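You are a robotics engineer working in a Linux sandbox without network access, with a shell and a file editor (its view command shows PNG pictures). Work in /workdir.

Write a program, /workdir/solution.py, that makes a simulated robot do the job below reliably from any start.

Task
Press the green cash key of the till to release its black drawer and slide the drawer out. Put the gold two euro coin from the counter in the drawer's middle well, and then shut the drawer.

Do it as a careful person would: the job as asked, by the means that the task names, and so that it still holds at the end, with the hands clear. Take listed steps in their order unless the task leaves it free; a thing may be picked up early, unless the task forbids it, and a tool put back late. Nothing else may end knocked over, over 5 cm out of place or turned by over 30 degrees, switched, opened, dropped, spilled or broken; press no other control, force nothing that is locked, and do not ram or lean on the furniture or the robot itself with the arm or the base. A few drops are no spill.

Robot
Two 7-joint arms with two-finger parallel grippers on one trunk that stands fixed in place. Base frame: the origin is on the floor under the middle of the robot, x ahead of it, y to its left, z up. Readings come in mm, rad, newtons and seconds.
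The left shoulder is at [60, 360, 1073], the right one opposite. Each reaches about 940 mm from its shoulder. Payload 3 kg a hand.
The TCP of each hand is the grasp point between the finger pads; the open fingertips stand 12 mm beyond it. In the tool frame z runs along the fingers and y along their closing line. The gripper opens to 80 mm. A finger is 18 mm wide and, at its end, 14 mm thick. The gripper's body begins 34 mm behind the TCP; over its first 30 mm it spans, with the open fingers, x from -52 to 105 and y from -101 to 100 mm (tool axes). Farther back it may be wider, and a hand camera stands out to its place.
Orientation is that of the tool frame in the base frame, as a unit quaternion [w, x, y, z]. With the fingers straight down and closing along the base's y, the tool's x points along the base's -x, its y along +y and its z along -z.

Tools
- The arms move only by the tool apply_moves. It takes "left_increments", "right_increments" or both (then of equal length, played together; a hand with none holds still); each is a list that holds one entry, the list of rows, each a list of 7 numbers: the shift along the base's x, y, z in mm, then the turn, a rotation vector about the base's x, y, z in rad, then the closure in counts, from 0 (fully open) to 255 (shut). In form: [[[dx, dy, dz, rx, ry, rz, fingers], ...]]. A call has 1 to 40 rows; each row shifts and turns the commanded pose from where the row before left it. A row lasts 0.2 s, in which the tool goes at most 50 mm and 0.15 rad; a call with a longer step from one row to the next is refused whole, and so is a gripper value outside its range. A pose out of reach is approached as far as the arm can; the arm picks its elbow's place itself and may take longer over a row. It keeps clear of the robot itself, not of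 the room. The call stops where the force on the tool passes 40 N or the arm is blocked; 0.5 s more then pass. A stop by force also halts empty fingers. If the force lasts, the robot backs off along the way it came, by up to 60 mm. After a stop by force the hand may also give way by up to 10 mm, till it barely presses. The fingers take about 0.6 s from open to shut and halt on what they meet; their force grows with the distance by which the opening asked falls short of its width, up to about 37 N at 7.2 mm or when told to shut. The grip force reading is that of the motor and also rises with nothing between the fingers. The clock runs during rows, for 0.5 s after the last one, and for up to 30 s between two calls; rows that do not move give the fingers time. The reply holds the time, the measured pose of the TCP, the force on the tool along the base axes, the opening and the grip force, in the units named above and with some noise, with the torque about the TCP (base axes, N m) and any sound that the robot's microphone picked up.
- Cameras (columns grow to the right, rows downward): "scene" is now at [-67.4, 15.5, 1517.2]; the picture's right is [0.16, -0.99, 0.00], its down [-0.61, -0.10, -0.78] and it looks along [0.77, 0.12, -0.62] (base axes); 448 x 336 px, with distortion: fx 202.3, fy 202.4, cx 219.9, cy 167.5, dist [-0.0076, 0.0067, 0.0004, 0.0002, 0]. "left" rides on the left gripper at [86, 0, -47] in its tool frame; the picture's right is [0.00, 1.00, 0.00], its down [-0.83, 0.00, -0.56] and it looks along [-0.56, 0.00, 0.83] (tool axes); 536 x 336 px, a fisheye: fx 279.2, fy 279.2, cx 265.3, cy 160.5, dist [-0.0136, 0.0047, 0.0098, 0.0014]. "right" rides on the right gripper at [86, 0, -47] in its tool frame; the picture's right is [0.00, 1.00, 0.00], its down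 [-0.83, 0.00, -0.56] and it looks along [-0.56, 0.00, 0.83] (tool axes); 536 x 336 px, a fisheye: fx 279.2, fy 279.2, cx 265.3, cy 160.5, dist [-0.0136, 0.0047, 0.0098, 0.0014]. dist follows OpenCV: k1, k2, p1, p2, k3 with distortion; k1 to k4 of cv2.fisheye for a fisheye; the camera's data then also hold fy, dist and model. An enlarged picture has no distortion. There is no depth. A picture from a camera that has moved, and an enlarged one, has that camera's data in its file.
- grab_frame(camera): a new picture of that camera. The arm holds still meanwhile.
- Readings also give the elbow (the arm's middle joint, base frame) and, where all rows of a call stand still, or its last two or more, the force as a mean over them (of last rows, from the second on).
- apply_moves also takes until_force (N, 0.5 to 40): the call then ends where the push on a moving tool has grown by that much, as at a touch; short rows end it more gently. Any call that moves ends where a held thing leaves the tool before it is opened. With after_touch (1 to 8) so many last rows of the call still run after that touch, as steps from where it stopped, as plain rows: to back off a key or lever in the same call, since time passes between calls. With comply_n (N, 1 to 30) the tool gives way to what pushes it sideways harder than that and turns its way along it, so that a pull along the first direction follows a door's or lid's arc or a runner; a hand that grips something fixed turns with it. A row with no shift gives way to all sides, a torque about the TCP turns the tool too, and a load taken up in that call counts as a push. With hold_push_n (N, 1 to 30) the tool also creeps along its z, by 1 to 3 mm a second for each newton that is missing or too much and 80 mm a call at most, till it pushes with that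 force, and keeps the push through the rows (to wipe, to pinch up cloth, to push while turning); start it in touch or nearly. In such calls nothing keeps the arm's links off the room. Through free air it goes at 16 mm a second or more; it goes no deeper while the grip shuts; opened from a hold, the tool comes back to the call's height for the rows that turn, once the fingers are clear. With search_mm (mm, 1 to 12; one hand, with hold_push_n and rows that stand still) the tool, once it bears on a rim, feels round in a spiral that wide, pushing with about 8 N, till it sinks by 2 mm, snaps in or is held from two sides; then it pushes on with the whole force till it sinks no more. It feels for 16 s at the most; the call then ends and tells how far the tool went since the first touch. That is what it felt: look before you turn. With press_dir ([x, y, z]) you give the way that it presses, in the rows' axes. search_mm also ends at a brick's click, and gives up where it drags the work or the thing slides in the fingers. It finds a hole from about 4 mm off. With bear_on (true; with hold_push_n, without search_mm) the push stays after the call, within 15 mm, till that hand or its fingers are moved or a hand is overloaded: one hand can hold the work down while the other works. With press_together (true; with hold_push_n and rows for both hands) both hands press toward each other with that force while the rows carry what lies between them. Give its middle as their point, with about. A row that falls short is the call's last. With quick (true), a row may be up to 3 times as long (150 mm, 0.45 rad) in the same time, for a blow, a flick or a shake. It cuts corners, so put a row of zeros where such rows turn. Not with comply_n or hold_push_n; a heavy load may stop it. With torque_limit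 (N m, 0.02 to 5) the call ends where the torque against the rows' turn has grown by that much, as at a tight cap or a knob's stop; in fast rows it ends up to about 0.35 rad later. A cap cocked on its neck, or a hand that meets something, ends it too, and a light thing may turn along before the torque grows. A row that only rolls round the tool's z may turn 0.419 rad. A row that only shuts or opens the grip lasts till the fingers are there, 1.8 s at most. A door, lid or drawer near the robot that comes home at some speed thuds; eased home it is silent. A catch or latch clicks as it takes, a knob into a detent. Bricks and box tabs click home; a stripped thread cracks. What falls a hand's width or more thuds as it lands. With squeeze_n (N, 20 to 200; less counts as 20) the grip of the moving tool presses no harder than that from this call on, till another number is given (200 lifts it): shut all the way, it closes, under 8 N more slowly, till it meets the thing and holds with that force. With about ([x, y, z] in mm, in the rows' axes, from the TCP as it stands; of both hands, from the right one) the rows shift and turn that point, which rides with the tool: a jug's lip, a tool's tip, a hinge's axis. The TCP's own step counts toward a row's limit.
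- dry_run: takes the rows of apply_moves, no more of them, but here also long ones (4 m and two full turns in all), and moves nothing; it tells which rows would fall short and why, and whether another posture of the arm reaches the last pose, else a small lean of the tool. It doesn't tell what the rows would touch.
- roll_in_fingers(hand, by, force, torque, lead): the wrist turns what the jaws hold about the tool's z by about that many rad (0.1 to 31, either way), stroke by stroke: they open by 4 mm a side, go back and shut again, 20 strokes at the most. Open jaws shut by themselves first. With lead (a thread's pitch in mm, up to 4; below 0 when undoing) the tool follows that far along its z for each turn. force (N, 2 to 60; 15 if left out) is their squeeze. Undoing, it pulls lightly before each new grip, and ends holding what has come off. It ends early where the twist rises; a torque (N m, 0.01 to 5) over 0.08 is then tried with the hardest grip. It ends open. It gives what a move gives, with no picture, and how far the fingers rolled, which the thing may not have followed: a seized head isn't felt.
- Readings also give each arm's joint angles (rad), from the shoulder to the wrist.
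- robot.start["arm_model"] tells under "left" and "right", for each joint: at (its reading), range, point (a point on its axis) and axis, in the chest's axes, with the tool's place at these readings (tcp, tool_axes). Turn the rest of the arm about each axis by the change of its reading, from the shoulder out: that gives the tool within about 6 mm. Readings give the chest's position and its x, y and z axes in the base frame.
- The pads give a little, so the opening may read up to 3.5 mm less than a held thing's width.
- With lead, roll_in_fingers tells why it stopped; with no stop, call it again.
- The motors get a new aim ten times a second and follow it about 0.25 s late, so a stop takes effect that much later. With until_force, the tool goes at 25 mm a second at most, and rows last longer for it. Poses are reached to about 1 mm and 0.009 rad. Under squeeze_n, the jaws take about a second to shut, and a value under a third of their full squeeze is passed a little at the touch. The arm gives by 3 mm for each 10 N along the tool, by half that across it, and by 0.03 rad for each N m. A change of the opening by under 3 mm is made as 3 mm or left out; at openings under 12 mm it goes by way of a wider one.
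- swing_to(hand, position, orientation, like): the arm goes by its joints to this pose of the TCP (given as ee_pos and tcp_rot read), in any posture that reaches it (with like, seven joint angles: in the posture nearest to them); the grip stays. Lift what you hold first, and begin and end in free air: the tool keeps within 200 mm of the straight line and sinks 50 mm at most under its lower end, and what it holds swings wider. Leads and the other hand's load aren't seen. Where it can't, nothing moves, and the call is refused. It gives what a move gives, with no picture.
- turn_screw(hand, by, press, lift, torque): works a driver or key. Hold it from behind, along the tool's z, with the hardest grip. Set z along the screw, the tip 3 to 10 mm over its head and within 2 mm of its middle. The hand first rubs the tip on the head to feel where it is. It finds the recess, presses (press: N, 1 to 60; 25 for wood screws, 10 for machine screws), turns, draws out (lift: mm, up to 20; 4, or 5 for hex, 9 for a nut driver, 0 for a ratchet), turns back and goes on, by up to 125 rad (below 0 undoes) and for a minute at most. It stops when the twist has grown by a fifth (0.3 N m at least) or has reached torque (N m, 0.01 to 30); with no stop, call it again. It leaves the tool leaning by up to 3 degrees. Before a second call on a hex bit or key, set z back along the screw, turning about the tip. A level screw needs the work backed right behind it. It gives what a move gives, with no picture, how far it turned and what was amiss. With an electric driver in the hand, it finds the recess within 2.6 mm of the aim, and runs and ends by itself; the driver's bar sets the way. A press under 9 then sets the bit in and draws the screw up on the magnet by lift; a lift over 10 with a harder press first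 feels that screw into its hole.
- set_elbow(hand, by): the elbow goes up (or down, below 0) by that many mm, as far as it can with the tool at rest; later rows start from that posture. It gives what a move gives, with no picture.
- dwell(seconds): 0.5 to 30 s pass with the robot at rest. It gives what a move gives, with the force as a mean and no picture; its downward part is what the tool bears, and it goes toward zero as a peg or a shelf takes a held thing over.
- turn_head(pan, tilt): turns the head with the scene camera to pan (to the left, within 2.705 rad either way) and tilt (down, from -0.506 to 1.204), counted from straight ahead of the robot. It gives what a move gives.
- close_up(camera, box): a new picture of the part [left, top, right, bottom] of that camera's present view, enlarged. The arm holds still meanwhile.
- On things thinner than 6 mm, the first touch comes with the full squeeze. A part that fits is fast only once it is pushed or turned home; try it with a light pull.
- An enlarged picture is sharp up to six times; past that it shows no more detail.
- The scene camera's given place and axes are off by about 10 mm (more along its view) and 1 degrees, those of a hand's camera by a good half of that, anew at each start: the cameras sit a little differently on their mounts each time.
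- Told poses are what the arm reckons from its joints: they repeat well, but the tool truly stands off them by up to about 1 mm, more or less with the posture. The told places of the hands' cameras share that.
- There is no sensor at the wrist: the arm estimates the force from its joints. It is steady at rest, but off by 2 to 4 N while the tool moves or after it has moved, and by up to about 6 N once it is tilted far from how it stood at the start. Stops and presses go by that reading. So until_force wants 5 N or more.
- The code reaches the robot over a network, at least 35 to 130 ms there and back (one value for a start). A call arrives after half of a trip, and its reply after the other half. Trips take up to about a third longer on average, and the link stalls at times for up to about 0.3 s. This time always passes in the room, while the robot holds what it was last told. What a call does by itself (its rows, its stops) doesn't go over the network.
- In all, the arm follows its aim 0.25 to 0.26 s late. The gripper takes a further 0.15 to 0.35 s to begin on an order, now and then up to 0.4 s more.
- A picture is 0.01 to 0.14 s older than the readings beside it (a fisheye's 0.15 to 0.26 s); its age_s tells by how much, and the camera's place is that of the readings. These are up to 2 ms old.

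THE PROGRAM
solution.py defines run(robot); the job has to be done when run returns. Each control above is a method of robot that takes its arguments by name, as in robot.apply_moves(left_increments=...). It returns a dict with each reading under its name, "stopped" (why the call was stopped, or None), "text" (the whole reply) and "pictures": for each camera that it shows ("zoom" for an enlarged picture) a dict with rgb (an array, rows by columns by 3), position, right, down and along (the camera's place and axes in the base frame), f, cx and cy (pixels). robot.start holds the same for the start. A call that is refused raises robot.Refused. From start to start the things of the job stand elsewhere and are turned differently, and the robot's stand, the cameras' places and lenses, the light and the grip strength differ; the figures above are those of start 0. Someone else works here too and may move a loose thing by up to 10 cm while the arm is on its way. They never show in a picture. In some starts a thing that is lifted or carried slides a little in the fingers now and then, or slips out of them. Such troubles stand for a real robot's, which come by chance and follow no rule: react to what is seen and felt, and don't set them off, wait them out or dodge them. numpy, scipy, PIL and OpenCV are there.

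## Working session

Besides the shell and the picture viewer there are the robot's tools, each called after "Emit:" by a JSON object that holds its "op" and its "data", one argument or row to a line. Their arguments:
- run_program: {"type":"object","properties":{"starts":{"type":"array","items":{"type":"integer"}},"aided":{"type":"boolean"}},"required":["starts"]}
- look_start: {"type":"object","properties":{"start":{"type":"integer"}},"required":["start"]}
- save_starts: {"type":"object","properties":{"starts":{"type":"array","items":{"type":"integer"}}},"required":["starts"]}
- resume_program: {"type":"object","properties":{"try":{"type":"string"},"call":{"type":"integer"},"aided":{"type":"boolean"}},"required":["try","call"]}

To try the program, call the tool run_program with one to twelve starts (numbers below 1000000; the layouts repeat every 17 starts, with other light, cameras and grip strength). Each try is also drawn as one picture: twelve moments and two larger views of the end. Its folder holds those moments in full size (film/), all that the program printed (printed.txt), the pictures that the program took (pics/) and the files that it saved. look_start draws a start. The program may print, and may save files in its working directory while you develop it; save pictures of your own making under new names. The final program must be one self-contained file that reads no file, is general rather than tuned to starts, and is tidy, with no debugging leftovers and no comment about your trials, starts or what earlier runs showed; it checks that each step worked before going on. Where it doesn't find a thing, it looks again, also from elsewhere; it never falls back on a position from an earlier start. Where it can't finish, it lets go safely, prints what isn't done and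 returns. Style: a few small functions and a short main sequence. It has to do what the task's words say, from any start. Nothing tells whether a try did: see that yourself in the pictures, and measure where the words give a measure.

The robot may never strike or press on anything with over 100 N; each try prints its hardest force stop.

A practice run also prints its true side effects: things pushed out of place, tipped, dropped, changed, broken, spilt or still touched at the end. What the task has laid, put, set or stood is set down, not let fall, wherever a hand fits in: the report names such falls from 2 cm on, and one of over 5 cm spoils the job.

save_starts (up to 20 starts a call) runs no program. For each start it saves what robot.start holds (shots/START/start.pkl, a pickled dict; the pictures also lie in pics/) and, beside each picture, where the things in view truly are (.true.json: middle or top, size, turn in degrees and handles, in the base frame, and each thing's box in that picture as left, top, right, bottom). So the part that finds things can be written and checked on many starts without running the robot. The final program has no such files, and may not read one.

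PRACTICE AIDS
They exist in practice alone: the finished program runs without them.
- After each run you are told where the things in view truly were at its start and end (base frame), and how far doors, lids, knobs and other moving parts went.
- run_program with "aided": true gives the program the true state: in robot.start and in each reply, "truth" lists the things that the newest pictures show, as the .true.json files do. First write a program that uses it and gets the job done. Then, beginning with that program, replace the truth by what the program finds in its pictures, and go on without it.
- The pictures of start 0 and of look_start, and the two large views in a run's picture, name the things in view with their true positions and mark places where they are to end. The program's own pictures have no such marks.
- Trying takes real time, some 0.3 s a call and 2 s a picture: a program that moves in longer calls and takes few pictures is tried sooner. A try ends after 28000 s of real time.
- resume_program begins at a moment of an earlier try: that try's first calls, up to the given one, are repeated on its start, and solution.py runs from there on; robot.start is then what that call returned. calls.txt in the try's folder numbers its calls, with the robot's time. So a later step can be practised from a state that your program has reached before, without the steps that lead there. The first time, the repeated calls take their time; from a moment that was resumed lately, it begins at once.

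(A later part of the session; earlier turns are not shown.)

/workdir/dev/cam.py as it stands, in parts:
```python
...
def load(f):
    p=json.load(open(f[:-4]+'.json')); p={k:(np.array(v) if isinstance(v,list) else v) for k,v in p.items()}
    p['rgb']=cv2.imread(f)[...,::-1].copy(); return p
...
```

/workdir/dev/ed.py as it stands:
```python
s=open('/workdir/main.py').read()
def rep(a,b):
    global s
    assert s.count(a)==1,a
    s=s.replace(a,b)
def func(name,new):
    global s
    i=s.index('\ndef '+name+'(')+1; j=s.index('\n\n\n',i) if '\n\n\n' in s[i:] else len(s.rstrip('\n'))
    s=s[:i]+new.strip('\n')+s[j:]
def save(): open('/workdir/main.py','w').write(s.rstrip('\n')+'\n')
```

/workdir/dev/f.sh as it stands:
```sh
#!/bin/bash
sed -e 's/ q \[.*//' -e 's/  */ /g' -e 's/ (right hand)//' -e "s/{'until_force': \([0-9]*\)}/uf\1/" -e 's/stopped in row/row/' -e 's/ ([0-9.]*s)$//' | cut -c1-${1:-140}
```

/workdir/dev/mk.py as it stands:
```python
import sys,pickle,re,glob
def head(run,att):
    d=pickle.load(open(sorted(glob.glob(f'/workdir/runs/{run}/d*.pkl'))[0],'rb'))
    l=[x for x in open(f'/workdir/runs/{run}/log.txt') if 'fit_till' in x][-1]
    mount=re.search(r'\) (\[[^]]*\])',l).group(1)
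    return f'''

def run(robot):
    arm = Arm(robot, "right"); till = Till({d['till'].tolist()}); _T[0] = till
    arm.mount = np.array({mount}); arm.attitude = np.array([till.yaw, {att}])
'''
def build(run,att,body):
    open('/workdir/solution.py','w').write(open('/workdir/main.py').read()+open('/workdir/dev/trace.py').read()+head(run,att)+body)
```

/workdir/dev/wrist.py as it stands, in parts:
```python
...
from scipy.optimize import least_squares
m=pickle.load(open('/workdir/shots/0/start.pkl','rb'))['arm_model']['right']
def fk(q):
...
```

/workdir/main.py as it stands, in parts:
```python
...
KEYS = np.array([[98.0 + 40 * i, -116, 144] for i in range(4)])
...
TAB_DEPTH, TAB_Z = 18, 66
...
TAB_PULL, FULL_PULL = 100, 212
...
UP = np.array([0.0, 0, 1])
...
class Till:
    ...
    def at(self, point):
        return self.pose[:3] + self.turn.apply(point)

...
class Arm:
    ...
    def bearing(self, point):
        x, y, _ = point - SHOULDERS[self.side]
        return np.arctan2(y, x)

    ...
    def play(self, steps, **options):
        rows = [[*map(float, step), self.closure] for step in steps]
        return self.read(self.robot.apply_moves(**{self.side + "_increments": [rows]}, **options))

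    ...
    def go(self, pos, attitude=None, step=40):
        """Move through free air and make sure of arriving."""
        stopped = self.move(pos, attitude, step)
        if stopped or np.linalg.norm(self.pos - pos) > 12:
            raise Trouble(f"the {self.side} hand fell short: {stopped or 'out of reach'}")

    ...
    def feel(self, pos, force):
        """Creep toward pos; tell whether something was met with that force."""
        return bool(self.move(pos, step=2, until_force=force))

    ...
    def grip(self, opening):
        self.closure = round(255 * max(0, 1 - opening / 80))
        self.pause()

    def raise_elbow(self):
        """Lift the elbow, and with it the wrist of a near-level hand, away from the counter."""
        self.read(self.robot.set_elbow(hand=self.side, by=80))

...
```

View /workdir/start0/pics/000_scene.png

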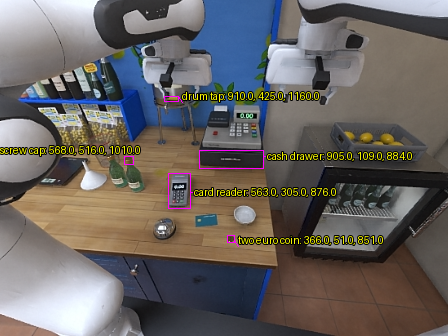

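```bash
cd /workdir && ls runs/026_start5011/pics | head -40; head -45 runs/026_start5011/calls.txt; ls dev; ls shots | head -30; cat shots/0/pics/*scene*.true.json 2>/dev/null | head -80
```

```text
000_left.json
000_left.png
000_right.json
000_right.png
000_scene.json
000_scene.png
002_zoom.json
002_zoom.png
007_right.json
007_right.png
011_right.json
011_right.png
014_right.json
014_right.png
018_right.json
018_right.png
056_right.json
056_right.png
059_right.json
059_right.png
088_right.json
088_right.png
092_right.json
092_right.png
120_right.json
120_right.png
123_right.json
123_right.png
126_right.json
126_right.png
129_right.json
129_right.png
156_right.json
156_right.png
160_right.json
160_right.png
163_right.json
163_right.png
166_right.json
166_right.png
1 1.2 s turn_head
2 1.3 s close_up
3 4.1 s apply_moves
4 5.7 s apply_moves
5 6.4 s apply_moves
6 6.5 s grab_frame
7 9.9 s apply_moves
8 10.7 s apply_moves
9 10.8 s grab_frame
10 13.4 s apply_moves
11 14.2 s apply_moves
12 14.3 s grab_frame
13 15.7 s apply_moves
14 16.5 s apply_moves
15 16.6 s grab_frame
16 18.0 s apply_moves
17 20.4 s apply_moves
18 22.3 s apply_moves
19 25.1 s apply_moves
20 27.7 s apply_moves
21 28.4 s apply_moves
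22 30.8 s apply_moves
23 32.7 s apply_moves
24 35.5 s apply_moves
25 36.4 s apply_moves
26 40.0 s apply_moves
27 42.1 s apply_moves
28 43.3 s apply_moves
29 45.5 s set_elbow
30 47.0 s apply_moves
31 49.4 s apply_moves
32 50.5 s apply_moves
33 51.8 s apply_moves
34 53.0 s apply_moves
35 55.6 s apply_moves
36 56.1 s apply_moves
37 56.9 s apply_moves
38 59.6 s apply_moves
39 61.0 s apply_moves
40 62.0 s apply_moves
41 63.1 s apply_moves
42 65.9 s apply_moves
43 66.6 s apply_moves
44 66.7 s grab_frame
45 67.9 s apply_moves
awk.py
base.py
cam.py
collect.py
cyc.py
e1.py
e2.py
e3.py
e4.py
e5.py
ed.py
ev.py
evd.py
f.sh
faces.py
lg.sh
main_v1.py
main_v2.py
main_v3.py
main_v4.py
main_v5.py
mk.py
mont.py
ns.py
patches.py
reopen.py
trace.py
wrist.py
x1.py
0
1
10
11
12
13
14
15
16
2
3
4
5
6
7
8
9
{"time_s": 0.0, "things": [{"name": "cash key", "centre": [891.0, -8.0, 994.0], "handles": [[891.0, -8.0, 998.0]], "moves": "slides", "axis": [0.0, 0.0, -1.0], "now": -0.0, "shut_open": [0.0, 4.0]}, {"name": "cash drawer", "centre": [905.0, 109.0, 884.0], "handles": [[775.0, 100.0, 916.0]], "moves": "slides", "axis": [-1.0, -0.07, 0.0], "now": 0.0, "shut_open": [0.0, 220.0], "box": [199, 150, 263, 168]}, {"name": "two euro coin", "centre": [366.0, 51.0, 851.0], "size": [26.0, 26.0, 2.0], "yaw": -86.0, "tilt": 0, "foot_top_z": [850.0, 852.0], "box": [227, 235, 234, 242]}, {"name": "screw cap", "centre": [568.0, 516.0, 1010.0], "size": [32.0, 32.0, 17.0], "yaw": -86.0, "tilt": 0, "foot_top_z": [1001.0, 1018.0], "box": [124, 156, 133, 164]}, {"name": "drum tap", "centre": [910.0, 425.0, 1160.0], "handles": [[911.0, 409.0, 1161.0]], "moves": "turns", "axis": [0.0, 0.0, -1.0], "pivot": [908.0, 450.0, 1151.0], "now": 0.0, "shut_open": [0.0, 90.0], "box": [164, 96, 178, 101]}, {"name": "card reader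 five key", "centre": [523.0, 297.0, 881.0], "handles": [[522.0, 297.0, 882.0]], "moves": "slides", "axis": [0.18, 0.04, -0.98], "now": -0.0, "shut_open": [0.0, 2.0]}, {"name": "card reader enter key", "centre": [494.0, 274.0, 875.0], "handles": [[494.0, 274.0, 876.0]], "moves": "slides", "axis": [0.18, 0.04, -0.98], "now": -0.0, "shut_open": [0.0, 2.0]}, {"name": "card reader", "centre": [563.0, 305.0, 876.0], "size": [80.0, 170.0, 53.0], "yaw": -78.0, "tilt": 0, "foot_top_z": [850.0, 903.0], "box": [168, 173, 190, 208]}, {"name": "card reader cancel key", "centre": [488.0, 306.0, 875.0], "handles": [[487.0, 306.0, 876.0]], "moves": "slides", "axis": [0.18, 0.04, -0.98], "now": -0.0, "shut_open": [0.0, 2.0]}]}
```

View /workdir/runs/026_start5011/film.png

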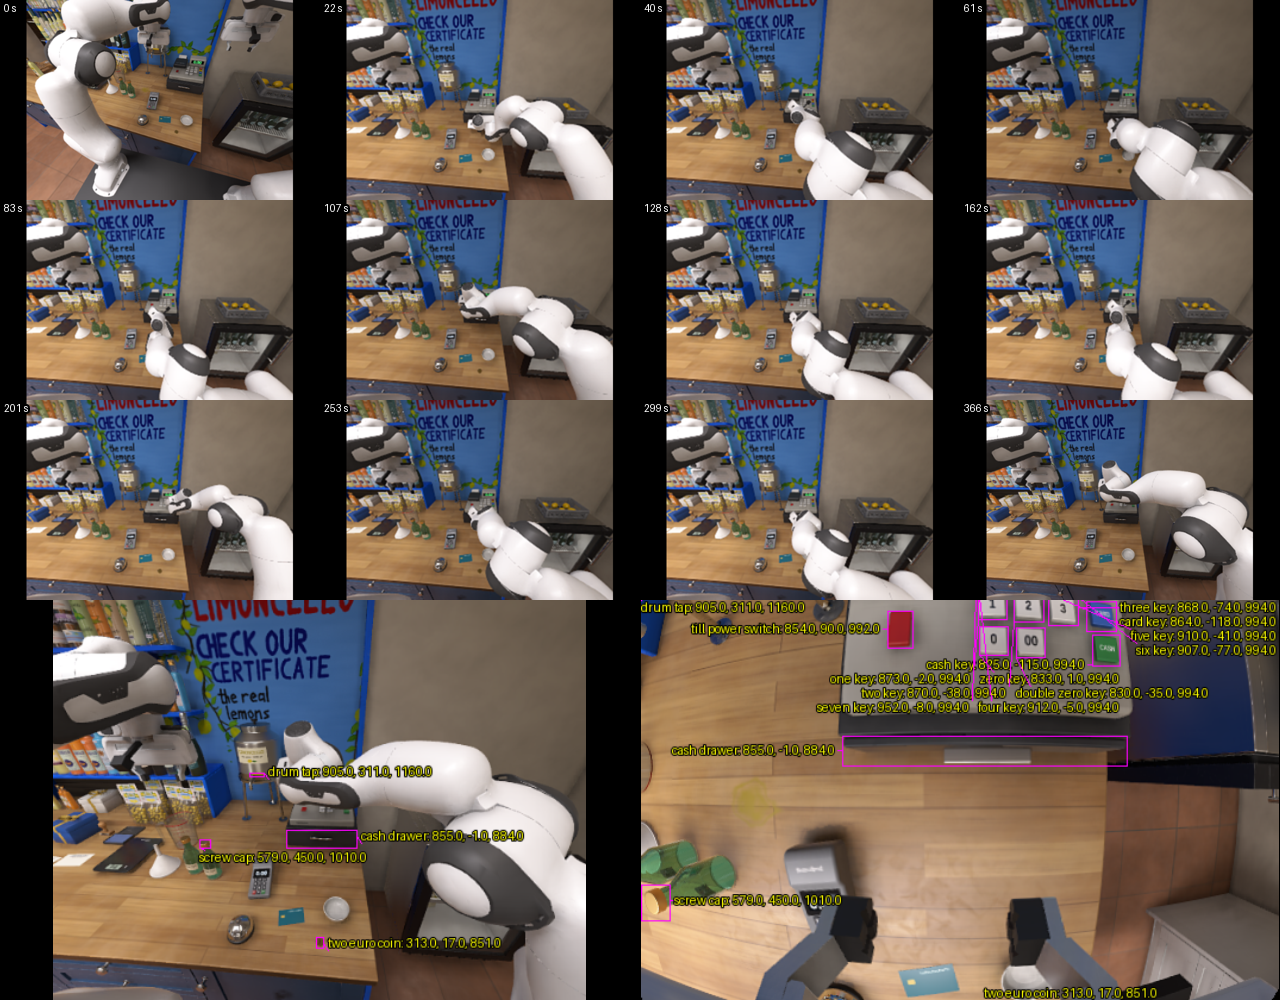

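```bash
cd /workdir && PYTHONPATH=dev python - <<'E'
from mk import *
build('026_start5011','np.radians(66), np.radians(135)','''    arm.closure = 255
    ax = till.turn.apply([1, 0, 0])
    for i in range(5): arm.play([[0, 0, 0, *(-0.02 * ax)]] * 2)
    for i in range(16): arm.play([[*(-1.5 * ax), 0, 0, 0]] * 2)
''')
E
```

```text
(no output)
```

Emit:
{"op": "resume_program", "data": {
  "try": "026_start5011",
  "call": 34
}}

```text
start 5011: the program ran to its end; ended at 73 s after 21 calls; force stops 0; side effects: till drawer is still touched; picture: runs/028_start5011/film.png
truly, at the start (base frame, mm): cash key middle [825.0, -115.0, 994.0], slid to -0.0 (shut 0.0, open 4.0); cash drawer middle [855.0, -1.0, 884.0], slid to 0.0 (shut 0.0, open 220.0); two euro coin middle [313.0, 17.0, 851.0], turned -94.0 degrees; drum tap middle [905.0, 311.0, 1160.0], turned to 0.0 degrees (shut 0.0, open 90.0); screw cap middle [579.0, 450.0, 1010.0], turned -94.0 degrees; till power switch middle [854.0, 90.0, 992.0], turned to -8.0 degrees (shut 8.0, open -8.0); screw cap middle [605.0, 538.0, 1010.0], turned -94.0 degrees; card reader middle [544.0, 242.0, 876.0], turned -86.0 degrees; card reader five key middle [503.0, 239.0, 881.0], slid to -0.0 (shut 0.0, open 2.0); zero key middle [833.0, 1.0, 994.0], slid to -0.0 (shut 0.0, open 4.0); empty refill bottle middle [579.0, 450.0, 932.0], turned -94.0 degrees; card reader enter key middle [472.0, 220.0, 875.0], slid to -0.0 (shut 0.0, open 2.0); card reader cancel key middle [469.0, 253.0, 875.0], slid to -0.0 (shut 0.0, open 2.0); double zero key middle [830.0, -35.0, 994.0], slid to -0.0 (shut 0.0, open 4.0); one key middle [873.0, -2.0, 994.0], slid to -0.0 (shut 0.0, open 4.0); card key middle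 [864.0, -118.0, 994.0], slid to -0.0 (shut 0.0, open 4.0)
truly, at the end (base frame, mm): cash key middle [825.0, -115.0, 994.0], slid to -0.0 (shut 0.0, open 4.0); cash drawer middle [810.0, 2.0, 884.0], slid to 44.6 (shut 0.0, open 220.0); two euro coin middle [313.0, 17.0, 851.0], turned -94.0 degrees; middle coin well top [754.0, 6.0, 864.0], turned -94.0 degrees; two cent coin middle [779.0, 90.0, 865.0], turned -94.0 degrees; zero key middle [833.0, 1.0, 994.0], slid to -0.0 (shut 0.0, open 4.0); double zero key middle [830.0, -35.0, 994.0], slid to -0.0 (shut 0.0, open 4.0); till power switch middle [854.0, 90.0, 992.0], turned to -8.0 degrees (shut 8.0, open -8.0); one key middle [873.0, -2.0, 994.0], slid to -0.0 (shut 0.0, open 4.0); two key middle [870.0, -38.0, 994.0], slid to -0.0 (shut 0.0, open 4.0); three key middle [868.0, -74.0, 994.0], slid to -0.0 (shut 0.0, open 4.0); card key middle [864.0, -118.0, 994.0], slid to -0.0 (shut 0.0, open 4.0); four key middle [912.0, -5.0, 994.0], slid to -0.0 (shut 0.0, open 4.0); card reader middle [544.0, 242.0, 876.0], turned -86.0 degrees; five key middle [910.0, -41.0, 994.0], slid to -0.0 (shut 0.0, open 4.0); six key middle [907.0, -77.0, 994.0], slid to -0.0 (shut 0.0, open 4.0)
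truly, parts that move: cash key slides from 0 (shut) to 4 (open) mm: -0 at the start, -0 to -0 on the way, -0 at the end; cash drawer slides from 0 (shut) to 220 (open) mm: 0 at the start, 0 to 44.6 on the way, 44.6 at the end; drum tap turns from 0 (shut) to 90 (open) degrees: 0 at the start, 0 to 0 on the way, 0 at the end; till power switch turns from 8 (shut) to -8 (open) degrees: -8 at the start, -8 to -8 on the way, -8 at the end; card reader five key slides from 0 (shut) to 2 (open) mm: -0 at the start, -0 to -0 on the way, -0 at the end; zero key slides from 0 (shut) to 4 (open) mm: -0 at the start, -0 to -0 on the way, -0 at the end; card reader enter key slides from 0 (shut) to 2 (open) mm: -0 at the start, -0 to -0 on the way, -0 at the end; card reader cancel key slides from 0 (shut) to 2 (open) mm: -0 at the start, -0 to -0 on the way, -0 at the end
```

```bash
cd /workdir && cat $(ls -d runs/* | tail -1)/log.txt | dev/f.sh 170
```

```text
 54.0 r n=2 [-23.6 -0. 69.1] w 29.5 F [-6.4, -5.8, -0.1] G 26.5 M [ 1.9 -0.6 -0.2]
 54.9 r n=2 [-23.7 -0. 69.1] w 30.0 F [-7.9, -7.5, 0.7] G 26.0 M [ 2.5 -0.7 -0.5]
 55.9 r n=2 [-24. -0.1 69.2] w 31.1 F [-7.1, -6.2, 0.3] G 26.1 M [ 2.6 -0.6 -0.9]
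 56.8 r n=2 [-24.3 -0.1 69.3] w 32.6 F [-7.0, -8.7, 0.2] G 26.3 M [ 3. -0.9 -0.4]
 57.8 r n=2 [-24.5 0.2 69.3] w 34.4 F [-8.2, -6.4, -2.9] G 25.9 M [ 3.1 -0.9 -0.6]
 58.8 r n=2 [-24.7 0.2 69.4] w 34.7 F [-2.3, -4.4, -3.2] G 26.0 M [ 3. -0.9 -0.6]
 59.7 r n=2 [-25.4 0. 69.3] w 35.0 F [6.8, -0.6, -3.8] G 25.7 M [ 2.7 -0.8 -0.5]
 60.7 r n=2 [-26.2 0.1 69.3] w 35.1 F [13.8, 3.0, -3.0] G 25.7 M [ 2.3 -0.6 -1.1]
 61.6 r n=2 [-27.1 0. 69.3] w 35.3 F [19.0, 5.1, -3.6] G 25.8 M [ 2.4 -0.5 -0.9]
 62.6 r n=2 [-29.9 -0.1 69.5] w 35.3 F [18.0, 5.3, -3.4] G 26.0 M [ 2.5 -0.6 -0.8]
 63.6 r n=2 [-35.8 -0. 69.6] w 35.4 F [11.4, 3.2, -4.6] G 25.8 M [ 2.6 -0.7 -0.7]
 64.5 r n=2 [-40.5 0.1 69.4] w 35.4 F [7.2, 3.3, -4.9] G 25.6 M [ 2.1 -0.6 -1.4]
 65.5 r n=2 [-45.5 -0.2 69.4] w 35.6 F [1.1, 0.7, -2.7] G 25.9 M [ 2.3 -0.5 -1.3]
 66.5 r n=2 [-49.3 -0.1 69.6] w 35.6 F [1.1, -1.0, -2.5] G 25.7 M [ 2.2 -0.5 -1.4]
 67.4 r n=2 [-51.9 0.1 69.7] w 35.7 F [0.4, -2.1, -4.2] G 25.9 M [ 2.7 -0.7 -0.4]
 68.4 r n=2 [-55. -0.2 69.6] w 35.8 F [0.4, -3.4, -3.2] G 26.1 M [ 2.6 -0.8 -0.4]
 69.4 r n=2 [-57.9 0. 69.5] w 35.8 F [0.8, -1.5, -1.7] G 25.7 M [ 2. -0.3 -1.3]
 70.3 r n=2 [-60.7 0.1 69.4] w 36.0 F [0.7, -1.6, -2.5] G 25.8 M [ 2. -0.3 -1.3]
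 71.3 r n=2 [-64.2 -0.1 69.6] w 36.0 F [0.3, -1.6, -2.9] G 25.8 M [ 1.9 -0.4 -1.2]
 72.2 r n=2 [-67.1 -0.2 69.7] w 36.1 F [0.3, -1.2, -1.8] G 25.5 M [ 1.9 -0.4 -1.3]
 73.2 r n=2 [-70.2 -0.3 69.7] w 36.3 F [1.2, -3.5, -2.5] G 25.6 M [ 1.9 -0.4 -1.1]
```

```bash
cd /workdir && PYTHONPATH=dev python - <<'E'
from ed import *
func('pull_tab','''
def wedge_tab(arm, till):
    """Pinch the drawer's tab aslant and twist a little, which wedges it; tell whether it is held."""
    def before_front(gap, lift=0):
        return till.at([-till.out - gap, 0, TAB_Z + 4 + lift])

    arm.go(before_front(55, 130), [till.yaw, np.radians(66), np.radians(145)])
    arm.grip(60)
    arm.go(before_front(50, 70))
    arm.raise_elbow()
    arm.go(before_front(36), step=15)
    for opening in (46, 0):
        arm.feel(before_front(19), 6)
        arm.grip(opening)
    arm.play(2 * [[0, 0, 0, *till.turn.apply([arm.sign * 0.02, 0, 0])]])
    return arm.width > 25


def pull_tab(arm, till):
    """Draw the drawer by its tab, slowly over its catch and then on to part way."""
    outward = np.r_[till.turn.apply([-1, 0, 0]), 0, 0, 0]
    if wedge_tab(arm, till) and not arm.play(10 * [2 * outward], until_force=35):
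        arm.play(10 * [(TAB_PULL - till.out - 20) / 10 * outward])
    arm.grip(60)
    arm.go(arm.pos + till.turn.apply([-22, 0, 10]), step=15)
    arm.go(arm.pos + 100 * UP)
''')
save()
from mk import *
build('026_start5011','0.8, np.pi','''    arm.closure = 255
    arm.attitude[0] = arm.bearing(till.at(KEYS[0]))
    ax = till.turn.apply([1, 0, 0])
    wedge_tab(arm, till)
    for i in range(7): arm.play([[*(-1.5 * ax), 0, 0, 0]] * 2)
    arm.play([[*(-8 * ax), 0, 0, 0]] * 10)
    arm.play([[*(-8 * ax), 0, 0, 0]] * 14)
    for i in range(12):
        if arm.play([[*(-1.5 * ax), 0, 0, 0]] * 2): break
    arm.grip(60)
''')
E
```

```text
(no output)
```

Emit:
{"op": "resume_program", "data": {
  "try": "026_start5011",
  "call": 25
}}

```text
start 5011: the program ran to its end; ended at 82 s after 32 calls; force stops 0; side effects: money dish was pushed out of place; money dish is still touched; picture: runs/029_start5011/film.png
truly, at the start (base frame, mm): cash key middle [825.0, -115.0, 994.0], slid to -0.0 (shut 0.0, open 4.0); cash drawer middle [855.0, -1.0, 884.0], slid to 0.0 (shut 0.0, open 220.0); two euro coin middle [313.0, 17.0, 851.0], turned -94.0 degrees; drum tap middle [905.0, 311.0, 1160.0], turned to 0.0 degrees (shut 0.0, open 90.0); screw cap middle [579.0, 450.0, 1010.0], turned -94.0 degrees; till power switch middle [854.0, 90.0, 992.0], turned to -8.0 degrees (shut 8.0, open -8.0); screw cap middle [605.0, 538.0, 1010.0], turned -94.0 degrees; card reader middle [544.0, 242.0, 876.0], turned -86.0 degrees; card reader five key middle [503.0, 239.0, 881.0], slid to -0.0 (shut 0.0, open 2.0); zero key middle [833.0, 1.0, 994.0], slid to -0.0 (shut 0.0, open 4.0); empty refill bottle middle [579.0, 450.0, 932.0], turned -94.0 degrees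; card reader enter key middle [472.0, 220.0, 875.0], slid to -0.0 (shut 0.0, open 2.0); card reader cancel key middle [469.0, 253.0, 875.0], slid to -0.0 (shut 0.0, open 2.0); double zero key middle [830.0, -35.0, 994.0], slid to -0.0 (shut 0.0, open 4.0); one key middle [873.0, -2.0, 994.0], slid to -0.0 (shut 0.0, open 4.0); card key middle [864.0, -118.0, 994.0], slid to -0.0 (shut 0.0, open 4.0)
truly, at the end (base frame, mm): cash key middle [825.0, -115.0, 994.0], slid to -0.0 (shut 0.0, open 4.0); cash drawer middle [635.0, 15.0, 884.0], slid to 220.0 (shut 0.0, open 220.0); two euro coin middle [313.0, 17.0, 851.0], turned -94.0 degrees; middle coin well top [579.0, 19.0, 864.0], turned -94.0 degrees; bank card middle [394.0, 112.0, 850.0], turned -82.0 degrees; dip dish middle [342.0, -36.0, 865.0], turned -95.0 degrees; card reader enter key middle [472.0, 220.0, 875.0], slid to -0.0 (shut 0.0, open 2.0); card reader five key middle [503.0, 239.0, 881.0], slid to -0.0 (shut 0.0, open 2.0); card reader cancel key middle [469.0, 253.0, 875.0], slid to -0.0 (shut 0.0, open 2.0); card reader middle [544.0, 242.0, 876.0], turned -86.0 degrees; desk bell middle [345.0, 266.0, 881.0], turned -94.0 degrees; screw cap middle [579.0, 450.0, 1010.0], turned -94.0 degrees; screw cap middle [605.0, 538.0, 1010.0], turned -94.0 degrees; zero key middle [833.0, 1.0, 994.0], slid to -0.0 (shut 0.0, open 4.0); double zero key middle [830.0, -35.0, 994.0], slid to -0.0 (shut 0.0, open 4.0); till power switch middle [854.0, 90.0, 992.0], turned to -8.0 degrees (shut 8.0, open -8.0)
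truly, parts that move: cash key slides from 0 (shut) to 4 (open) mm: -0 at the start, -0 to 3.5 on the way, -0 at the end; cash drawer slides from 0 (shut) to 220 (open) mm: 0 at the start, 0 to 220 on the way, 220 at the end; drum tap turns from 0 (shut) to 90 (open) degrees: 0 at the start, 0 to 0 on the way, 0 at the end; till power switch turns from 8 (shut) to -8 (open) degrees: -8 at the start, -8 to -8 on the way, -8 at the end; card reader five key slides from 0 (shut) to 2 (open) mm: -0 at the start, -0 to -0 on the way, -0 at the end; zero key slides from 0 (shut) to 4 (open) mm: -0 at the start, -0 to -0 on the way, -0 at the end; card reader enter key slides from 0 (shut) to 2 (open) mm: -0 at the start, -0 to -0 on the way, -0 at the end; card reader cancel key slides from 0 (shut) to 2 (open) mm: -0 at the start, -0 to -0 on the way, -0 at the end
```

```bash
cd /workdir && cat $(ls -d runs/* | tail -1)/log.txt | dev/f.sh 170
```

```text
> wedge_tab
 39.1 r n=10 [-54.5 0.2 200.7] w 0.0 F [-1.1, 2.0, -1.0] G 20.4 M [-0.1 -0.3 -0.4]
 40.5 r n=1 [-54.5 0.2 200.7] w 60.1 F [-1.1, 1.9, -1.0] G 0.1 M [-0.1 -0.3 -0.4]
 41.5 r n=2 [-49.4 -0.3 140.4] w 60.1 F [0.2, 1.1, 1.6] G 0.1 M [ 0.1 0. -0.3]
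 elbow None [ 1.5 0.8 -1.1 1.8 -1.5 0.2 -0.2] [ 161. -121. 1272.] [-49.8 0.3 139.9]
 45.1 r n=5 [-35.8 -0.5 70.2] w 60.1 F [1.1, 1.5, 1.8] G 0.2 M [-0. 0.1 -0.3]
 47.4 r n=9 [-24.3 0.1 70.1] w 60.1 F [0.0, -0.5, 0.9] uf6 row 9: touch G 0.1 M [-0. -0. -0.2]
 48.6 r n=1 [-24.3 0.1 70.1] w 46.1 F [0.4, -0.7, 0.8] G 0.1 M [-0. -0. -0.2]
 49.8 r n=3 [-23. -0.6 70. ] w 46.1 F [0.4, 0.2, 0.5] uf6 row 3: touch G 0.2 M [-0.1 -0.1 -0.3]
 55.3 r n=1 [-24.4 -0.9 68.9] w 37.5 F [-6.7, -4.5, -2.1] G 26.7 M [ 1.1 -0.1 -0.8]
 56.4 r n=2 [-24.6 -0.8 69. ] w 37.5 F [-7.3, -7.9, -4.5] G 25.4 M [ 2.4 -0.6 0.1]
= wedge_tab True
 57.3 r n=2 [-24.8 -0.8 69. ] w 37.7 F [-1.7, -5.6, -5.0] G 25.8 M [ 2.3 -0.6 -0. ]
 58.3 r n=2 [-25.6 -0.7 69.1] w 37.7 F [4.2, -5.1, -5.7] G 25.6 M [ 2.2 -0.5 -0.1]
 59.2 r n=2 [-26.3 -0.9 69.2] w 37.7 F [8.9, -1.8, -6.2] G 25.9 M [ 1.8 -0.5 -0.8]
 60.2 r n=2 [-27.2 -0.8 69.3] w 37.7 F [15.3, 0.5, -6.9] G 25.7 M [ 1.8 -0.4 -0.7]
 61.2 r n=2 [-28.8 -0.8 69.5] w 37.7 F [17.7, 1.9, -6.7] G 26.0 M [ 2.1 -0.4 -0.4]
 62.1 r n=2 [-34.9 -1. 69.3] w 37.7 F [11.0, 0.6, -5.2] G 26.0 M [ 1.8 -0.2 -0.8]
 63.1 r n=2 [-40.1 -0.7 69.2] w 37.7 F [4.6, 0.6, -1.5] G 26.0 M [ 1.6 -0.2 -1.1]
 65.7 r n=10 [-123.3 -1.1 69.4] w 37.7 F [0.3, -4.5, -3.6] G 25.9 M [ 1.6 -0.1 -0.8]
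 69.0 r n=14 [-235.7 -1.5 69.9] w 37.7 F [1.1, -5.3, -2.4] G 25.7 M [ 2.1 -0.4 -0.2]
 70.0 r n=2 [-238.1 -1.4 70. ] w 37.7 F [1.6, -2.2, -2.0] G 26.1 M [ 1.4 -0.1 -1.1]
 71.0 r n=2 [-241.5 -1.5 70. ] w 37.7 F [3.1, -2.2, -2.8] G 26.5 M [ 1.4 0.1 -1. ]
 71.9 r n=2 [-244.6 -1.6 69.9] w 37.7 F [2.1, -1.2, -1.4] G 26.0 M [ 1.5 0. -1. ]
 72.9 r n=2 [-246.4 -1.6 70.1] w 37.7 F [3.8, -1.3, -1.6] G 25.9 M [ 1.4 -0.1 -0.9]
 73.9 r n=2 [-246.5 -1.5 70.1] w 37.7 F [10.8, -2.0, -2.5] G 25.7 M [ 1.9 -0.3 -0.4]
 74.8 r n=2 [-246.6 -1.5 70.1] w 37.7 F [18.6, 0.5, -3.7] G 25.9 M [ 1.8 -0.3 -0.5]
 75.8 r n=2 [-247.5 -1.5 70.1] w 37.4 F [22.8, 2.0, -4.1] G 26.0 M [ 1.6 -0.2 -0.6]
 76.8 r n=2 [-260.1 -0.9 70.4] w 0.0 F [2.1, -0.3, 0.1] G 16.1 M [ 0. -0.1 -0.1]
 77.7 r n=2 [-262.9 -1.1 70. ] w 0.0 F [2.3, -1.4, 2.6] G 16.4 M [-0.2 0. 0. ]
 78.7 r n=2 [-266.3 -0.6 70.4] w 0.0 F [1.7, -0.3, 3.0] G 16.1 M [-0.1 0. -0.1]
 79.7 r n=2 [-269.5 -0.2 70.2] w 0.0 F [3.5, -0.7, 1.8] G 16.4 M [-0.2 0.1 -0.1]
 80.6 r n=2 [-272.5 0. 70.2] w 0.0 F [2.7, -0.1, 1.8] G 15.7 M [-0.1 -0. -0.1]
 82.0 r n=1 [-272.5 -0.4 70.2] w 59.8 F [3.3, 1.2, 3.3] G 0.0 M [-0.1 0.3 -0.3]
```

```bash
cd /workdir && PYTHONPATH=dev python - <<'E'
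from ed import *
rep("arm.play(2 * [[0, 0, 0, *till.turn.apply([arm.sign * 0.02, 0, 0])]])","arm.play(3 * [[0, 0, 0, *till.turn.apply([arm.sign * 0.022, 0, 0])]])")
save()
from mk import *
build('026_start5011','0.8, np.pi','''    arm.closure = 255
    arm.attitude[0] = arm.bearing(till.at(KEYS[0]))
    ax = till.turn.apply([1, 0, 0])
    wedge_tab(arm, till)
    arm.play([[*(-2 * ax), 0, 0, 0]] * 10, until_force=35)
    arm.play([[*(-8 * ax), 0, 0, 0]] * 10)
    arm.play([[*(-8.1 * ax), 0, 0, 0]] * 15)
    for i in range(16):
        if arm.play([[*(-0.6 * ax), 0, 0, 0]] * 2) or arm.width < 10: break
    arm.grip(60)
''')
E
```

```text
(no output)
```

Emit:
{"op": "resume_program", "data": {
  "try": "026_start5011",
  "call": 25
}}

```text
start 5011: the program ran to its end; ended at 76 s after 24 calls; force stops 0; side effects: none; picture: runs/030_start5011/film.png
truly, at the start (base frame, mm): cash key middle [825.0, -115.0, 994.0], slid to -0.0 (shut 0.0, open 4.0); cash drawer middle [855.0, -1.0, 884.0], slid to 0.0 (shut 0.0, open 220.0); two euro coin middle [313.0, 17.0, 851.0], turned -94.0 degrees; drum tap middle [905.0, 311.0, 1160.0], turned to 0.0 degrees (shut 0.0, open 90.0); screw cap middle [579.0, 450.0, 1010.0], turned -94.0 degrees; till power switch middle [854.0, 90.0, 992.0], turned to -8.0 degrees (shut 8.0, open -8.0); screw cap middle [605.0, 538.0, 1010.0], turned -94.0 degrees; card reader middle [544.0, 242.0, 876.0], turned -86.0 degrees; card reader five key middle [503.0, 239.0, 881.0], slid to -0.0 (shut 0.0, open 2.0); zero key middle [833.0, 1.0, 994.0], slid to -0.0 (shut 0.0, open 4.0); empty refill bottle middle [579.0, 450.0, 932.0], turned -94.0 degrees; card reader enter key middle [472.0, 220.0, 875.0],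 slid to -0.0 (shut 0.0, open 2.0); card reader cancel key middle [469.0, 253.0, 875.0], slid to -0.0 (shut 0.0, open 2.0); double zero key middle [830.0, -35.0, 994.0], slid to -0.0 (shut 0.0, open 4.0); one key middle [873.0, -2.0, 994.0], slid to -0.0 (shut 0.0, open 4.0); card key middle [864.0, -118.0, 994.0], slid to -0.0 (shut 0.0, open 4.0)
truly, at the end (base frame, mm): cash key middle [825.0, -115.0, 994.0], slid to -0.0 (shut 0.0, open 4.0); cash drawer middle [635.0, 15.0, 884.0], slid to 220.0 (shut 0.0, open 220.0); two euro coin middle [313.0, 17.0, 851.0], turned -94.0 degrees; middle coin well top [579.0, 19.0, 864.0], turned -94.0 degrees; bank card middle [394.0, 112.0, 850.0], turned -82.0 degrees; dip dish middle [360.0, -37.0, 865.0], turned -94.0 degrees; two cent coin middle [604.0, 102.0, 865.0], turned -94.0 degrees; card reader enter key middle [472.0, 220.0, 875.0], slid to -0.0 (shut 0.0, open 2.0); card reader five key middle [503.0, 239.0, 881.0], slid to -0.0 (shut 0.0, open 2.0); card reader cancel key middle [469.0, 253.0, 875.0], slid to -0.0 (shut 0.0, open 2.0); card reader middle [544.0, 242.0, 876.0], turned -86.0 degrees; desk bell middle [345.0, 266.0, 881.0], turned -94.0 degrees; screw cap middle [579.0, 450.0, 1010.0], turned -94.0 degrees; zero key middle [833.0, 1.0, 994.0], slid to -0.0 (shut 0.0, open 4.0); double zero key middle [830.0, -35.0, 994.0], slid to -0.0 (shut 0.0, open 4.0); screw cap middle [605.0, 538.0, 1010.0], turned -94.0 degrees
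truly, parts that move: cash key slides from 0 (shut) to 4 (open) mm: -0 at the start, -0 to -0 on the way, -0 at the end; cash drawer slides from 0 (shut) to 220 (open) mm: 0 at the start, 0 to 220 on the way, 220 at the end; drum tap turns from 0 (shut) to 90 (open) degrees: 0 at the start, 0 to 0 on the way, 0 at the end; till power switch turns from 8 (shut) to -8 (open) degrees: -8 at the start, -8 to -8 on the way, -8 at the end; card reader five key slides from 0 (shut) to 2 (open) mm: -0 at the start, -0 to -0 on the way, -0 at the end; zero key slides from 0 (shut) to 4 (open) mm: -0 at the start, -0 to -0 on the way, -0 at the end; card reader enter key slides from 0 (shut) to 2 (open) mm: -0 at the start, -0 to -0 on the way, -0 at the end; card reader cancel key slides from 0 (shut) to 2 (open) mm: -0 at the start, -0 to -0 on the way, -0 at the end
```

```bash
cd /workdir && cat $(ls -d runs/* | tail -1)/log.txt | dev/f.sh 170 | tail -n +8
```

```text
 48.4 r n=1 [-24.3 -0.2 70.1] w 46.1 F [0.4, 0.9, 0.1] G 0.2 M [-0.1 -0.1 -0.4]
 49.5 r n=3 [-23.3 0.1 70.2] w 46.1 F [-0.7, 0.6, 1.4] uf6 row 3: touch G 0.0 M [ 0. -0.1 -0.4]
 55.1 r n=1 [-24.4 -0.7 69.3] w 37.7 F [-5.0, -4.0, -2.5] G 25.7 M [ 1. -0.1 -0.8]
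 56.5 r n=3 [-25.3 1. 69.2] w 39.1 F [-6.4, -5.1, -4.7] G 25.8 M [ 1.9 -0.4 -0.3]
= wedge_tab True
 59.0 r n=10 [-39.5 1.2 69.4] w 39.1 F [7.2, 1.4, -5.5] uf35 G 26.4 M [ 2. -0.4 -1. ]
 61.6 r n=10 [-123.2 0.7 69.6] w 39.2 F [0.2, 2.8, -4.3] G 25.6 M [ 1.9 -0.3 -1.2]
 65.2 r n=15 [-244.9 0.1 70.3] w 39.2 F [-0.3, -0.8, -2.9] G 25.9 M [ 2.3 -0.6 -0.2]
 66.1 r n=2 [-246.2 0.1 70.1] w 39.2 F [1.1, 2.7, -2.6] G 26.3 M [ 1.7 -0.2 -0.9]
 67.1 r n=2 [-246.4 0. 70.1] w 39.2 F [2.4, 2.1, -3.1] G 25.4 M [ 2.2 -0.6 -0.2]
 68.0 r n=2 [-246.5 0. 70.1] w 39.2 F [5.1, 3.3, -3.8] G 25.9 M [ 2.1 -0.5 -0.3]
 69.0 r n=2 [-246.5 0. 70.1] w 39.2 F [9.7, 5.8, -4.4] G 25.7 M [ 1.7 -0.4 -0.8]
 70.0 r n=2 [-246.6 0. 70.1] w 39.2 F [12.4, 6.5, -5.1] G 25.7 M [ 2.2 -0.5 -0.3]
 70.9 r n=2 [-246.7 0. 70.1] w 39.2 F [14.7, 7.7, -4.6] G 25.6 M [ 1.7 -0.2 -0.7]
 71.9 r n=2 [-246.7 0.2 70. ] w 39.2 F [17.1, 8.1, -5.4] G 26.2 M [ 2. -0.5 -0.3]
 72.9 r n=2 [-246.7 0.2 70. ] w 39.2 F [19.4, 8.9, -5.6] G 26.1 M [ 2. -0.5 -0.4]
 73.8 r n=2 [-246.9 0.1 70.1] w 39.1 F [21.7, 9.6, -5.8] G 26.5 M [ 1.9 -0.5 -0.5]
 74.8 r n=2 [-257.6 -1.5 69.9] w 0.0 F [1.0, 0.8, 1.3] G 17.2 M [-0.1 -0. -0.2]
 76.2 r n=1 [-257.2 -1.2 69.6] w 59.8 F [-0.6, 0.1, 0.6] G 0.1 M [ 0.1 -0.1 -0.2]
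```

```bash
cd /workdir && PYTHONPATH=dev python - <<'E'
from ed import *
rep("arm.play(3 * [[0, 0, 0, *till.turn.apply([arm.sign * 0.022, 0, 0])]])","arm.play(3 * [[0, 0, -0.8, *till.turn.apply([arm.sign * 0.018, 0, 0])]])")
save()
from mk import *
build('026_start5011','0.8, np.pi','''    arm.closure = 255
    arm.attitude[0] = arm.bearing(till.at(KEYS[0]))
    am = robot.apply_moves
    class R:
        def __getattr__(s, n): return getattr(robot, n)
        def apply_moves(s, **k):
            r = am(**k); print(r['text'][:60].replace('\\n',' '), '|', [l for l in r['text'].split('\\n') if not l.startswith(('left','right','chest','head','time'))]); return r
    arm.robot = R()
    ax = till.turn.apply([1, 0, 0])
    wedge_tab(arm, till)
    arm.play([[*(-2 * ax), 0, 0, 0]] * 10, until_force=35)
    arm.play([[*(-8 * ax), 0, 0, 0]] * 10)
    arm.play([[*(-8.2 * ax), 0, 0, 0]] * 15)
    for i in range(16):
        if arm.play([[*(-0.6 * ax), 0, 0, 0]] * 2) or arm.width < 10: break
    arm.grip(60)
''')
import pickle
d=pickle.load(open('shots/0/start.pkl','rb'))
print(d['arm_model']['right'])
E
```

```text
{'at': [0.39951, -0.1679, 0.12689, 1.57272, 0.02147, 1.73486, 0.52779], 'range': [[-2.86234, 2.86234], [-1.72788, 1.72788], [-2.86234, 2.86234], [0.10472, 3.03687], [-2.86234, 2.86234], [-0.57596, 3.12414], [-3.64774, 2.07694]], 'point': [[60.0, -360.0, 0.0], [60.0, -360.0, 0.0], [11.4, -380.5, 311.6], [81.6, -339.5, 325.2], [396.3, -153.9, 469.5], [396.3, -153.9, 469.5], [472.3, -109.5, 362.5]], 'axis': [[0.0, 0.0, 1.0], [-0.389, 0.9213, 0.0], [-0.1539, -0.065, 0.9859], [-0.5008, 0.8653, -0.0212], [0.852, 0.4972, 0.1638], [-0.504, 0.8637, 0.0], [0.0004, 0.0003, -1.0]], 'slides': [False, False, False, False, False, False, False], 'tcp': [472.4, -109.5, 262.5], 'tool_axes':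 [[-1.0, -0.0005, -0.0004], [-0.0005, 1.0, 0.0003], [0.0004, 0.0003, -1.0]]}
```

Emit:
{"op": "resume_program", "data": {
  "try": "026_start5011",
  "call": 25
}}

```text
start 5011: the program ran to its end; ended at 77 s after 25 calls; force stops 0; side effects: money dish was pushed out of place; money dish is still touched; picture: runs/031_start5011/film.png
truly, at the start (base frame, mm): cash key middle [825.0, -115.0, 994.0], slid to -0.0 (shut 0.0, open 4.0); cash drawer middle [855.0, -1.0, 884.0], slid to 0.0 (shut 0.0, open 220.0); two euro coin middle [313.0, 17.0, 851.0], turned -94.0 degrees; drum tap middle [905.0, 311.0, 1160.0], turned to 0.0 degrees (shut 0.0, open 90.0); screw cap middle [579.0, 450.0, 1010.0], turned -94.0 degrees; till power switch middle [854.0, 90.0, 992.0], turned to -8.0 degrees (shut 8.0, open -8.0); screw cap middle [605.0, 538.0, 1010.0], turned -94.0 degrees; card reader middle [544.0, 242.0, 876.0], turned -86.0 degrees; card reader five key middle [503.0, 239.0, 881.0], slid to -0.0 (shut 0.0, open 2.0); zero key middle [833.0, 1.0, 994.0], slid to -0.0 (shut 0.0, open 4.0); empty refill bottle middle [579.0, 450.0, 932.0], turned -94.0 degrees; card reader enter key middle [472.0, 220.0, 875.0], slid to -0.0 (shut 0.0, open 2.0); card reader cancel key middle [469.0, 253.0, 875.0], slid to -0.0 (shut 0.0, open 2.0); double zero key middle [830.0, -35.0, 994.0], slid to -0.0 (shut 0.0, open 4.0); one key middle [873.0, -2.0, 994.0], slid to -0.0 (shut 0.0, open 4.0); card key middle [864.0, -118.0, 994.0], slid to -0.0 (shut 0.0, open 4.0)
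truly, at the end (base frame, mm): cash key middle [825.0, -115.0, 994.0], slid to -0.0 (shut 0.0, open 4.0); cash drawer middle [635.0, 15.0, 884.0], slid to 220.0 (shut 0.0, open 220.0); two euro coin middle [313.0, 17.0, 851.0], turned -94.0 degrees; middle coin well top [579.0, 19.0, 864.0], turned -94.0 degrees; bank card middle [394.0, 112.0, 850.0], turned -82.0 degrees; dip dish middle [351.0, -37.0, 865.0], turned -95.0 degrees; card reader enter key middle [472.0, 220.0, 875.0], slid to -0.0 (shut 0.0, open 2.0); card reader five key middle [503.0, 239.0, 881.0], slid to -0.0 (shut 0.0, open 2.0); card reader cancel key middle [469.0, 253.0, 875.0], slid to -0.0 (shut 0.0, open 2.0); card reader middle [544.0, 242.0, 876.0], turned -86.0 degrees; desk bell middle [345.0, 266.0, 881.0], turned -94.0 degrees; screw cap middle [579.0, 450.0, 1010.0], turned -94.0 degrees; zero key middle [833.0, 1.0, 994.0], slid to -0.0 (shut 0.0, open 4.0); double zero key middle [830.0, -35.0, 994.0], slid to -0.0 (shut 0.0, open 4.0); screw cap middle [605.0, 538.0, 1010.0], turned -94.0 degrees; till power switch middle [854.0, 90.0, 992.0], turned to -8.0 degrees (shut 8.0, open -8.0)
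truly, parts that move: cash key slides from 0 (shut) to 4 (open) mm: -0 at the start, -0 to -0 on the way, -0 at the end; cash drawer slides from 0 (shut) to 220 (open) mm: 0 at the start, 0 to 220 on the way, 220 at the end; drum tap turns from 0 (shut) to 90 (open) degrees: 0 at the start, 0 to 0 on the way, 0 at the end; till power switch turns from 8 (shut) to -8 (open) degrees: -8 at the start, -8 to -8 on the way, -8 at the end; card reader five key slides from 0 (shut) to 2 (open) mm: -0 at the start, -0 to -0 on the way, -0 at the end; zero key slides from 0 (shut) to 4 (open) mm: -0 at the start, -0 to -0 on the way, -0 at the end; card reader enter key slides from 0 (shut) to 2 (open) mm: -0 at the start, -0 to -0 on the way, -0 at the end; card reader cancel key slides from 0 (shut) to 2 (open) mm: -0 at the start, -0 to -0 on the way, -0 at the end
time: 39.1 left_ee_pos: [460.6, 419.7, 1332.8] left_tcp_rot: | []
time: 40.5 left_ee_pos: [460.7, 419.5, 1332.8] left_tcp_rot: | []
time: 41.5 left_ee_pos: [460.6, 419.4, 1332.8] left_tcp_rot: | []
time: 45.1 left_ee_pos: [460.6, 419.5, 1332.9] left_tcp_rot: | []
time: 47.3 left_ee_pos: [460.7, 419.6, 1332.8] left_tcp_rot: | ["stopped in row 9 (right hand): the force on the tool changed by as much as was asked; the commanded pose now lies on the row's line, as far along as the tool got"]
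time: 48.5 left_ee_pos: [460.7, 419.5, 1332.8] left_tcp_rot: | []
time: 49.7 left_ee_pos: [460.7, 419.5, 1332.8] left_tcp_rot: | ["stopped in row 3 (right hand): the force on the tool changed by as much as was asked; the commanded pose now lies on the row's line, as far along as the tool got"]
time: 55.3 left_ee_pos: [460.6, 419.3, 1332.9] left_tcp_rot: | []
time: 56.6 left_ee_pos: [460.4, 419.1, 1333.1] left_tcp_rot: | []
time: 59.2 left_ee_pos: [461.0, 419.4, 1332.7] left_tcp_rot: | []
time: 61.8 left_ee_pos: [460.8, 419.4, 1332.8] left_tcp_rot: | []
time: 65.3 left_ee_pos: [460.7, 419.3, 1332.9] left_tcp_rot: | []
time: 66.3 left_ee_pos: [460.7, 419.3, 1332.9] left_tcp_rot: | []
time: 67.2 left_ee_pos: [460.8, 419.3, 1332.8] left_tcp_rot: | []
time: 68.2 left_ee_pos: [460.9, 419.3, 1332.8] left_tcp_rot: | []
time: 69.2 left_ee_pos: [461.0, 419.4, 1332.7] left_tcp_rot: | []
time: 70.1 left_ee_pos: [461.2, 419.4, 1332.6] left_tcp_rot: | []
time: 71.1 left_ee_pos: [461.3, 419.5, 1332.6] left_tcp_rot: | []
time: 72.1 left_ee_pos: [461.3, 419.5, 1332.6] left_tcp_rot: | []
time: 73.0 left_ee_pos: [461.5, 419.3, 1332.1] left_tcp_rot: | []
time: 74.0 left_ee_pos: [461.6, 419.4, 1332.1] left_tcp_rot: | []
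time: 75.0 left_ee_pos: [461.5, 419.3, 1332.1] left_tcp_rot: | []
time: 75.9 left_ee_pos: [461.0, 419.2, 1332.7] left_tcp_rot: | []
time: 77.3 left_ee_pos: [461.0, 419.2, 1332.7] left_tcp_rot: | []
```

```bash
cd /workdir && d=$(ls -d runs/* | tail -1); cat $d/log.txt | dev/f.sh 170 | tail -n +8; cut -c1-260 $d/printed.txt | head -12
```

```text
 48.5 r n=1 [-24.3 0.7 70. ] w 46.1 F [0.3, -0.6, 0.1] G 0.1 M [ 0. -0.1 -0.2]
 49.7 r n=3 [-23. 0.1 70. ] w 46.1 F [0.1, -1.0, -0.5] uf6 row 3: touch G 0.1 M [-0. -0.2 -0.1]
 55.3 r n=1 [-24.2 -0.1 69. ] w 37.8 F [-5.4, -5.9, -2.9] G 26.7 M [ 1.1 -0.3 -0.7]
 56.6 r n=3 [-24.4 0. 68.9] w 37.7 F [-7.4, -7.7, 1.0] G 25.4 M [ 2. -0.4 -1.3]
= wedge_tab True
 59.2 r n=10 [-38.7 -0.1 69.1] w 37.9 F [7.2, -0.5, -0.5] uf35 G 26.4 M [ 2.1 -0.4 -1. ]
 61.8 r n=10 [-121.9 -0.3 69.4] w 38.1 F [1.3, -3.9, 1.5] G 25.6 M [ 2.5 -0.7 -0.3]
 65.3 r n=15 [-245.2 -1. 69.8] w 38.4 F [-0.4, -3.2, 4.9] G 25.9 M [ 2.2 -0.7 -0.3]
 66.3 r n=2 [-245.5 -1. 69.8] w 38.4 F [0.9, -2.0, 5.3] G 25.7 M [ 1.5 -0.4 -1.2]
 67.2 r n=2 [-245.6 -1. 69.8] w 38.4 F [3.6, -1.2, 4.9] G 26.2 M [ 1.6 -0.4 -1.2]
 68.2 r n=2 [-245.7 -1. 69.9] w 38.4 F [6.3, -0.3, 4.4] G 25.7 M [ 1.5 -0.4 -1.1]
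 69.2 r n=2 [-245.7 -0.9 69.9] w 38.4 F [9.1, 0.7, 4.0] G 26.2 M [ 1.7 -0.5 -1. ]
 70.1 r n=2 [-245.9 -0.8 69.9] w 38.4 F [13.4, 2.2, 3.4] G 26.0 M [ 1.6 -0.5 -0.9]
 71.1 r n=2 [-246. -0.8 69.9] w 38.4 F [17.0, 3.3, 2.0] G 25.4 M [ 1.9 -0.6 -0.6]
 72.1 r n=2 [-246. -0.8 69.9] w 38.4 F [18.1, 3.4, 6.2] G 26.3 M [ 1.5 -0.3 -0.8]
 73.0 r n=2 [-246.2 -0.8 69.9] w 38.4 F [20.8, 4.3, 5.0] G 25.8 M [ 1.6 -0.6 -0.8]
 74.0 r n=2 [-246.3 -1. 69.9] w 38.4 F [24.1, 5.7, 4.1] G 26.7 M [ 1.8 -0.6 -0.7]
 75.0 r n=2 [-247.4 -1.1 70.1] w 38.1 F [23.1, 4.7, 5.7] G 26.2 M [ 1.6 -0.5 -0.8]
 75.9 r n=2 [-259.6 -1.1 67.4] w 0.0 F [-0.2, 2.0, 2.4] G 16.5 M [-0.1 0. -0.3]
 77.3 r n=1 [-259.7 -1.2 67.6] w 59.8 F [1.5, 0.4, 1.5] G 0.1 M [-0.1 0.1 -0.2]
time: 39.1 left_ee_pos: [460.6, 419.7, 1332.8] left_tcp_rot: | []
time: 40.5 left_ee_pos: [460.7, 419.5, 1332.8] left_tcp_rot: | []
time: 41.5 left_ee_pos: [460.6, 419.4, 1332.8] left_tcp_rot: | []
time: 45.1 left_ee_pos: [460.6, 419.5, 1332.9] left_tcp_rot: | []
time: 47.3 left_ee_pos: [460.7, 419.6, 1332.8] left_tcp_rot: | ["stopped in row 9 (right hand): the force on the tool changed by as much as was asked; the commanded pose now lies on the row's line, as far along as the tool got"]
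time: 48.5 left_ee_pos: [460.7, 419.5, 1332.8] left_tcp_rot: | []
time: 49.7 left_ee_pos: [460.7, 419.5, 1332.8] left_tcp_rot: | ["stopped in row 3 (right hand): the force on the tool changed by as much as was asked; the commanded pose now lies on the row's line, as far along as the tool got"]
time: 55.3 left_ee_pos: [460.6, 419.3, 1332.9] left_tcp_rot: | []
time: 56.6 left_ee_pos: [460.4, 419.1, 1333.1] left_tcp_rot: | []
time: 59.2 left_ee_pos: [461.0, 419.4, 1332.7] left_tcp_rot: | []
time: 61.8 left_ee_pos: [460.8, 419.4, 1332.8] left_tcp_rot: | []
time: 65.3 left_ee_pos: [460.7, 419.3, 1332.9] left_tcp_rot: | []
```

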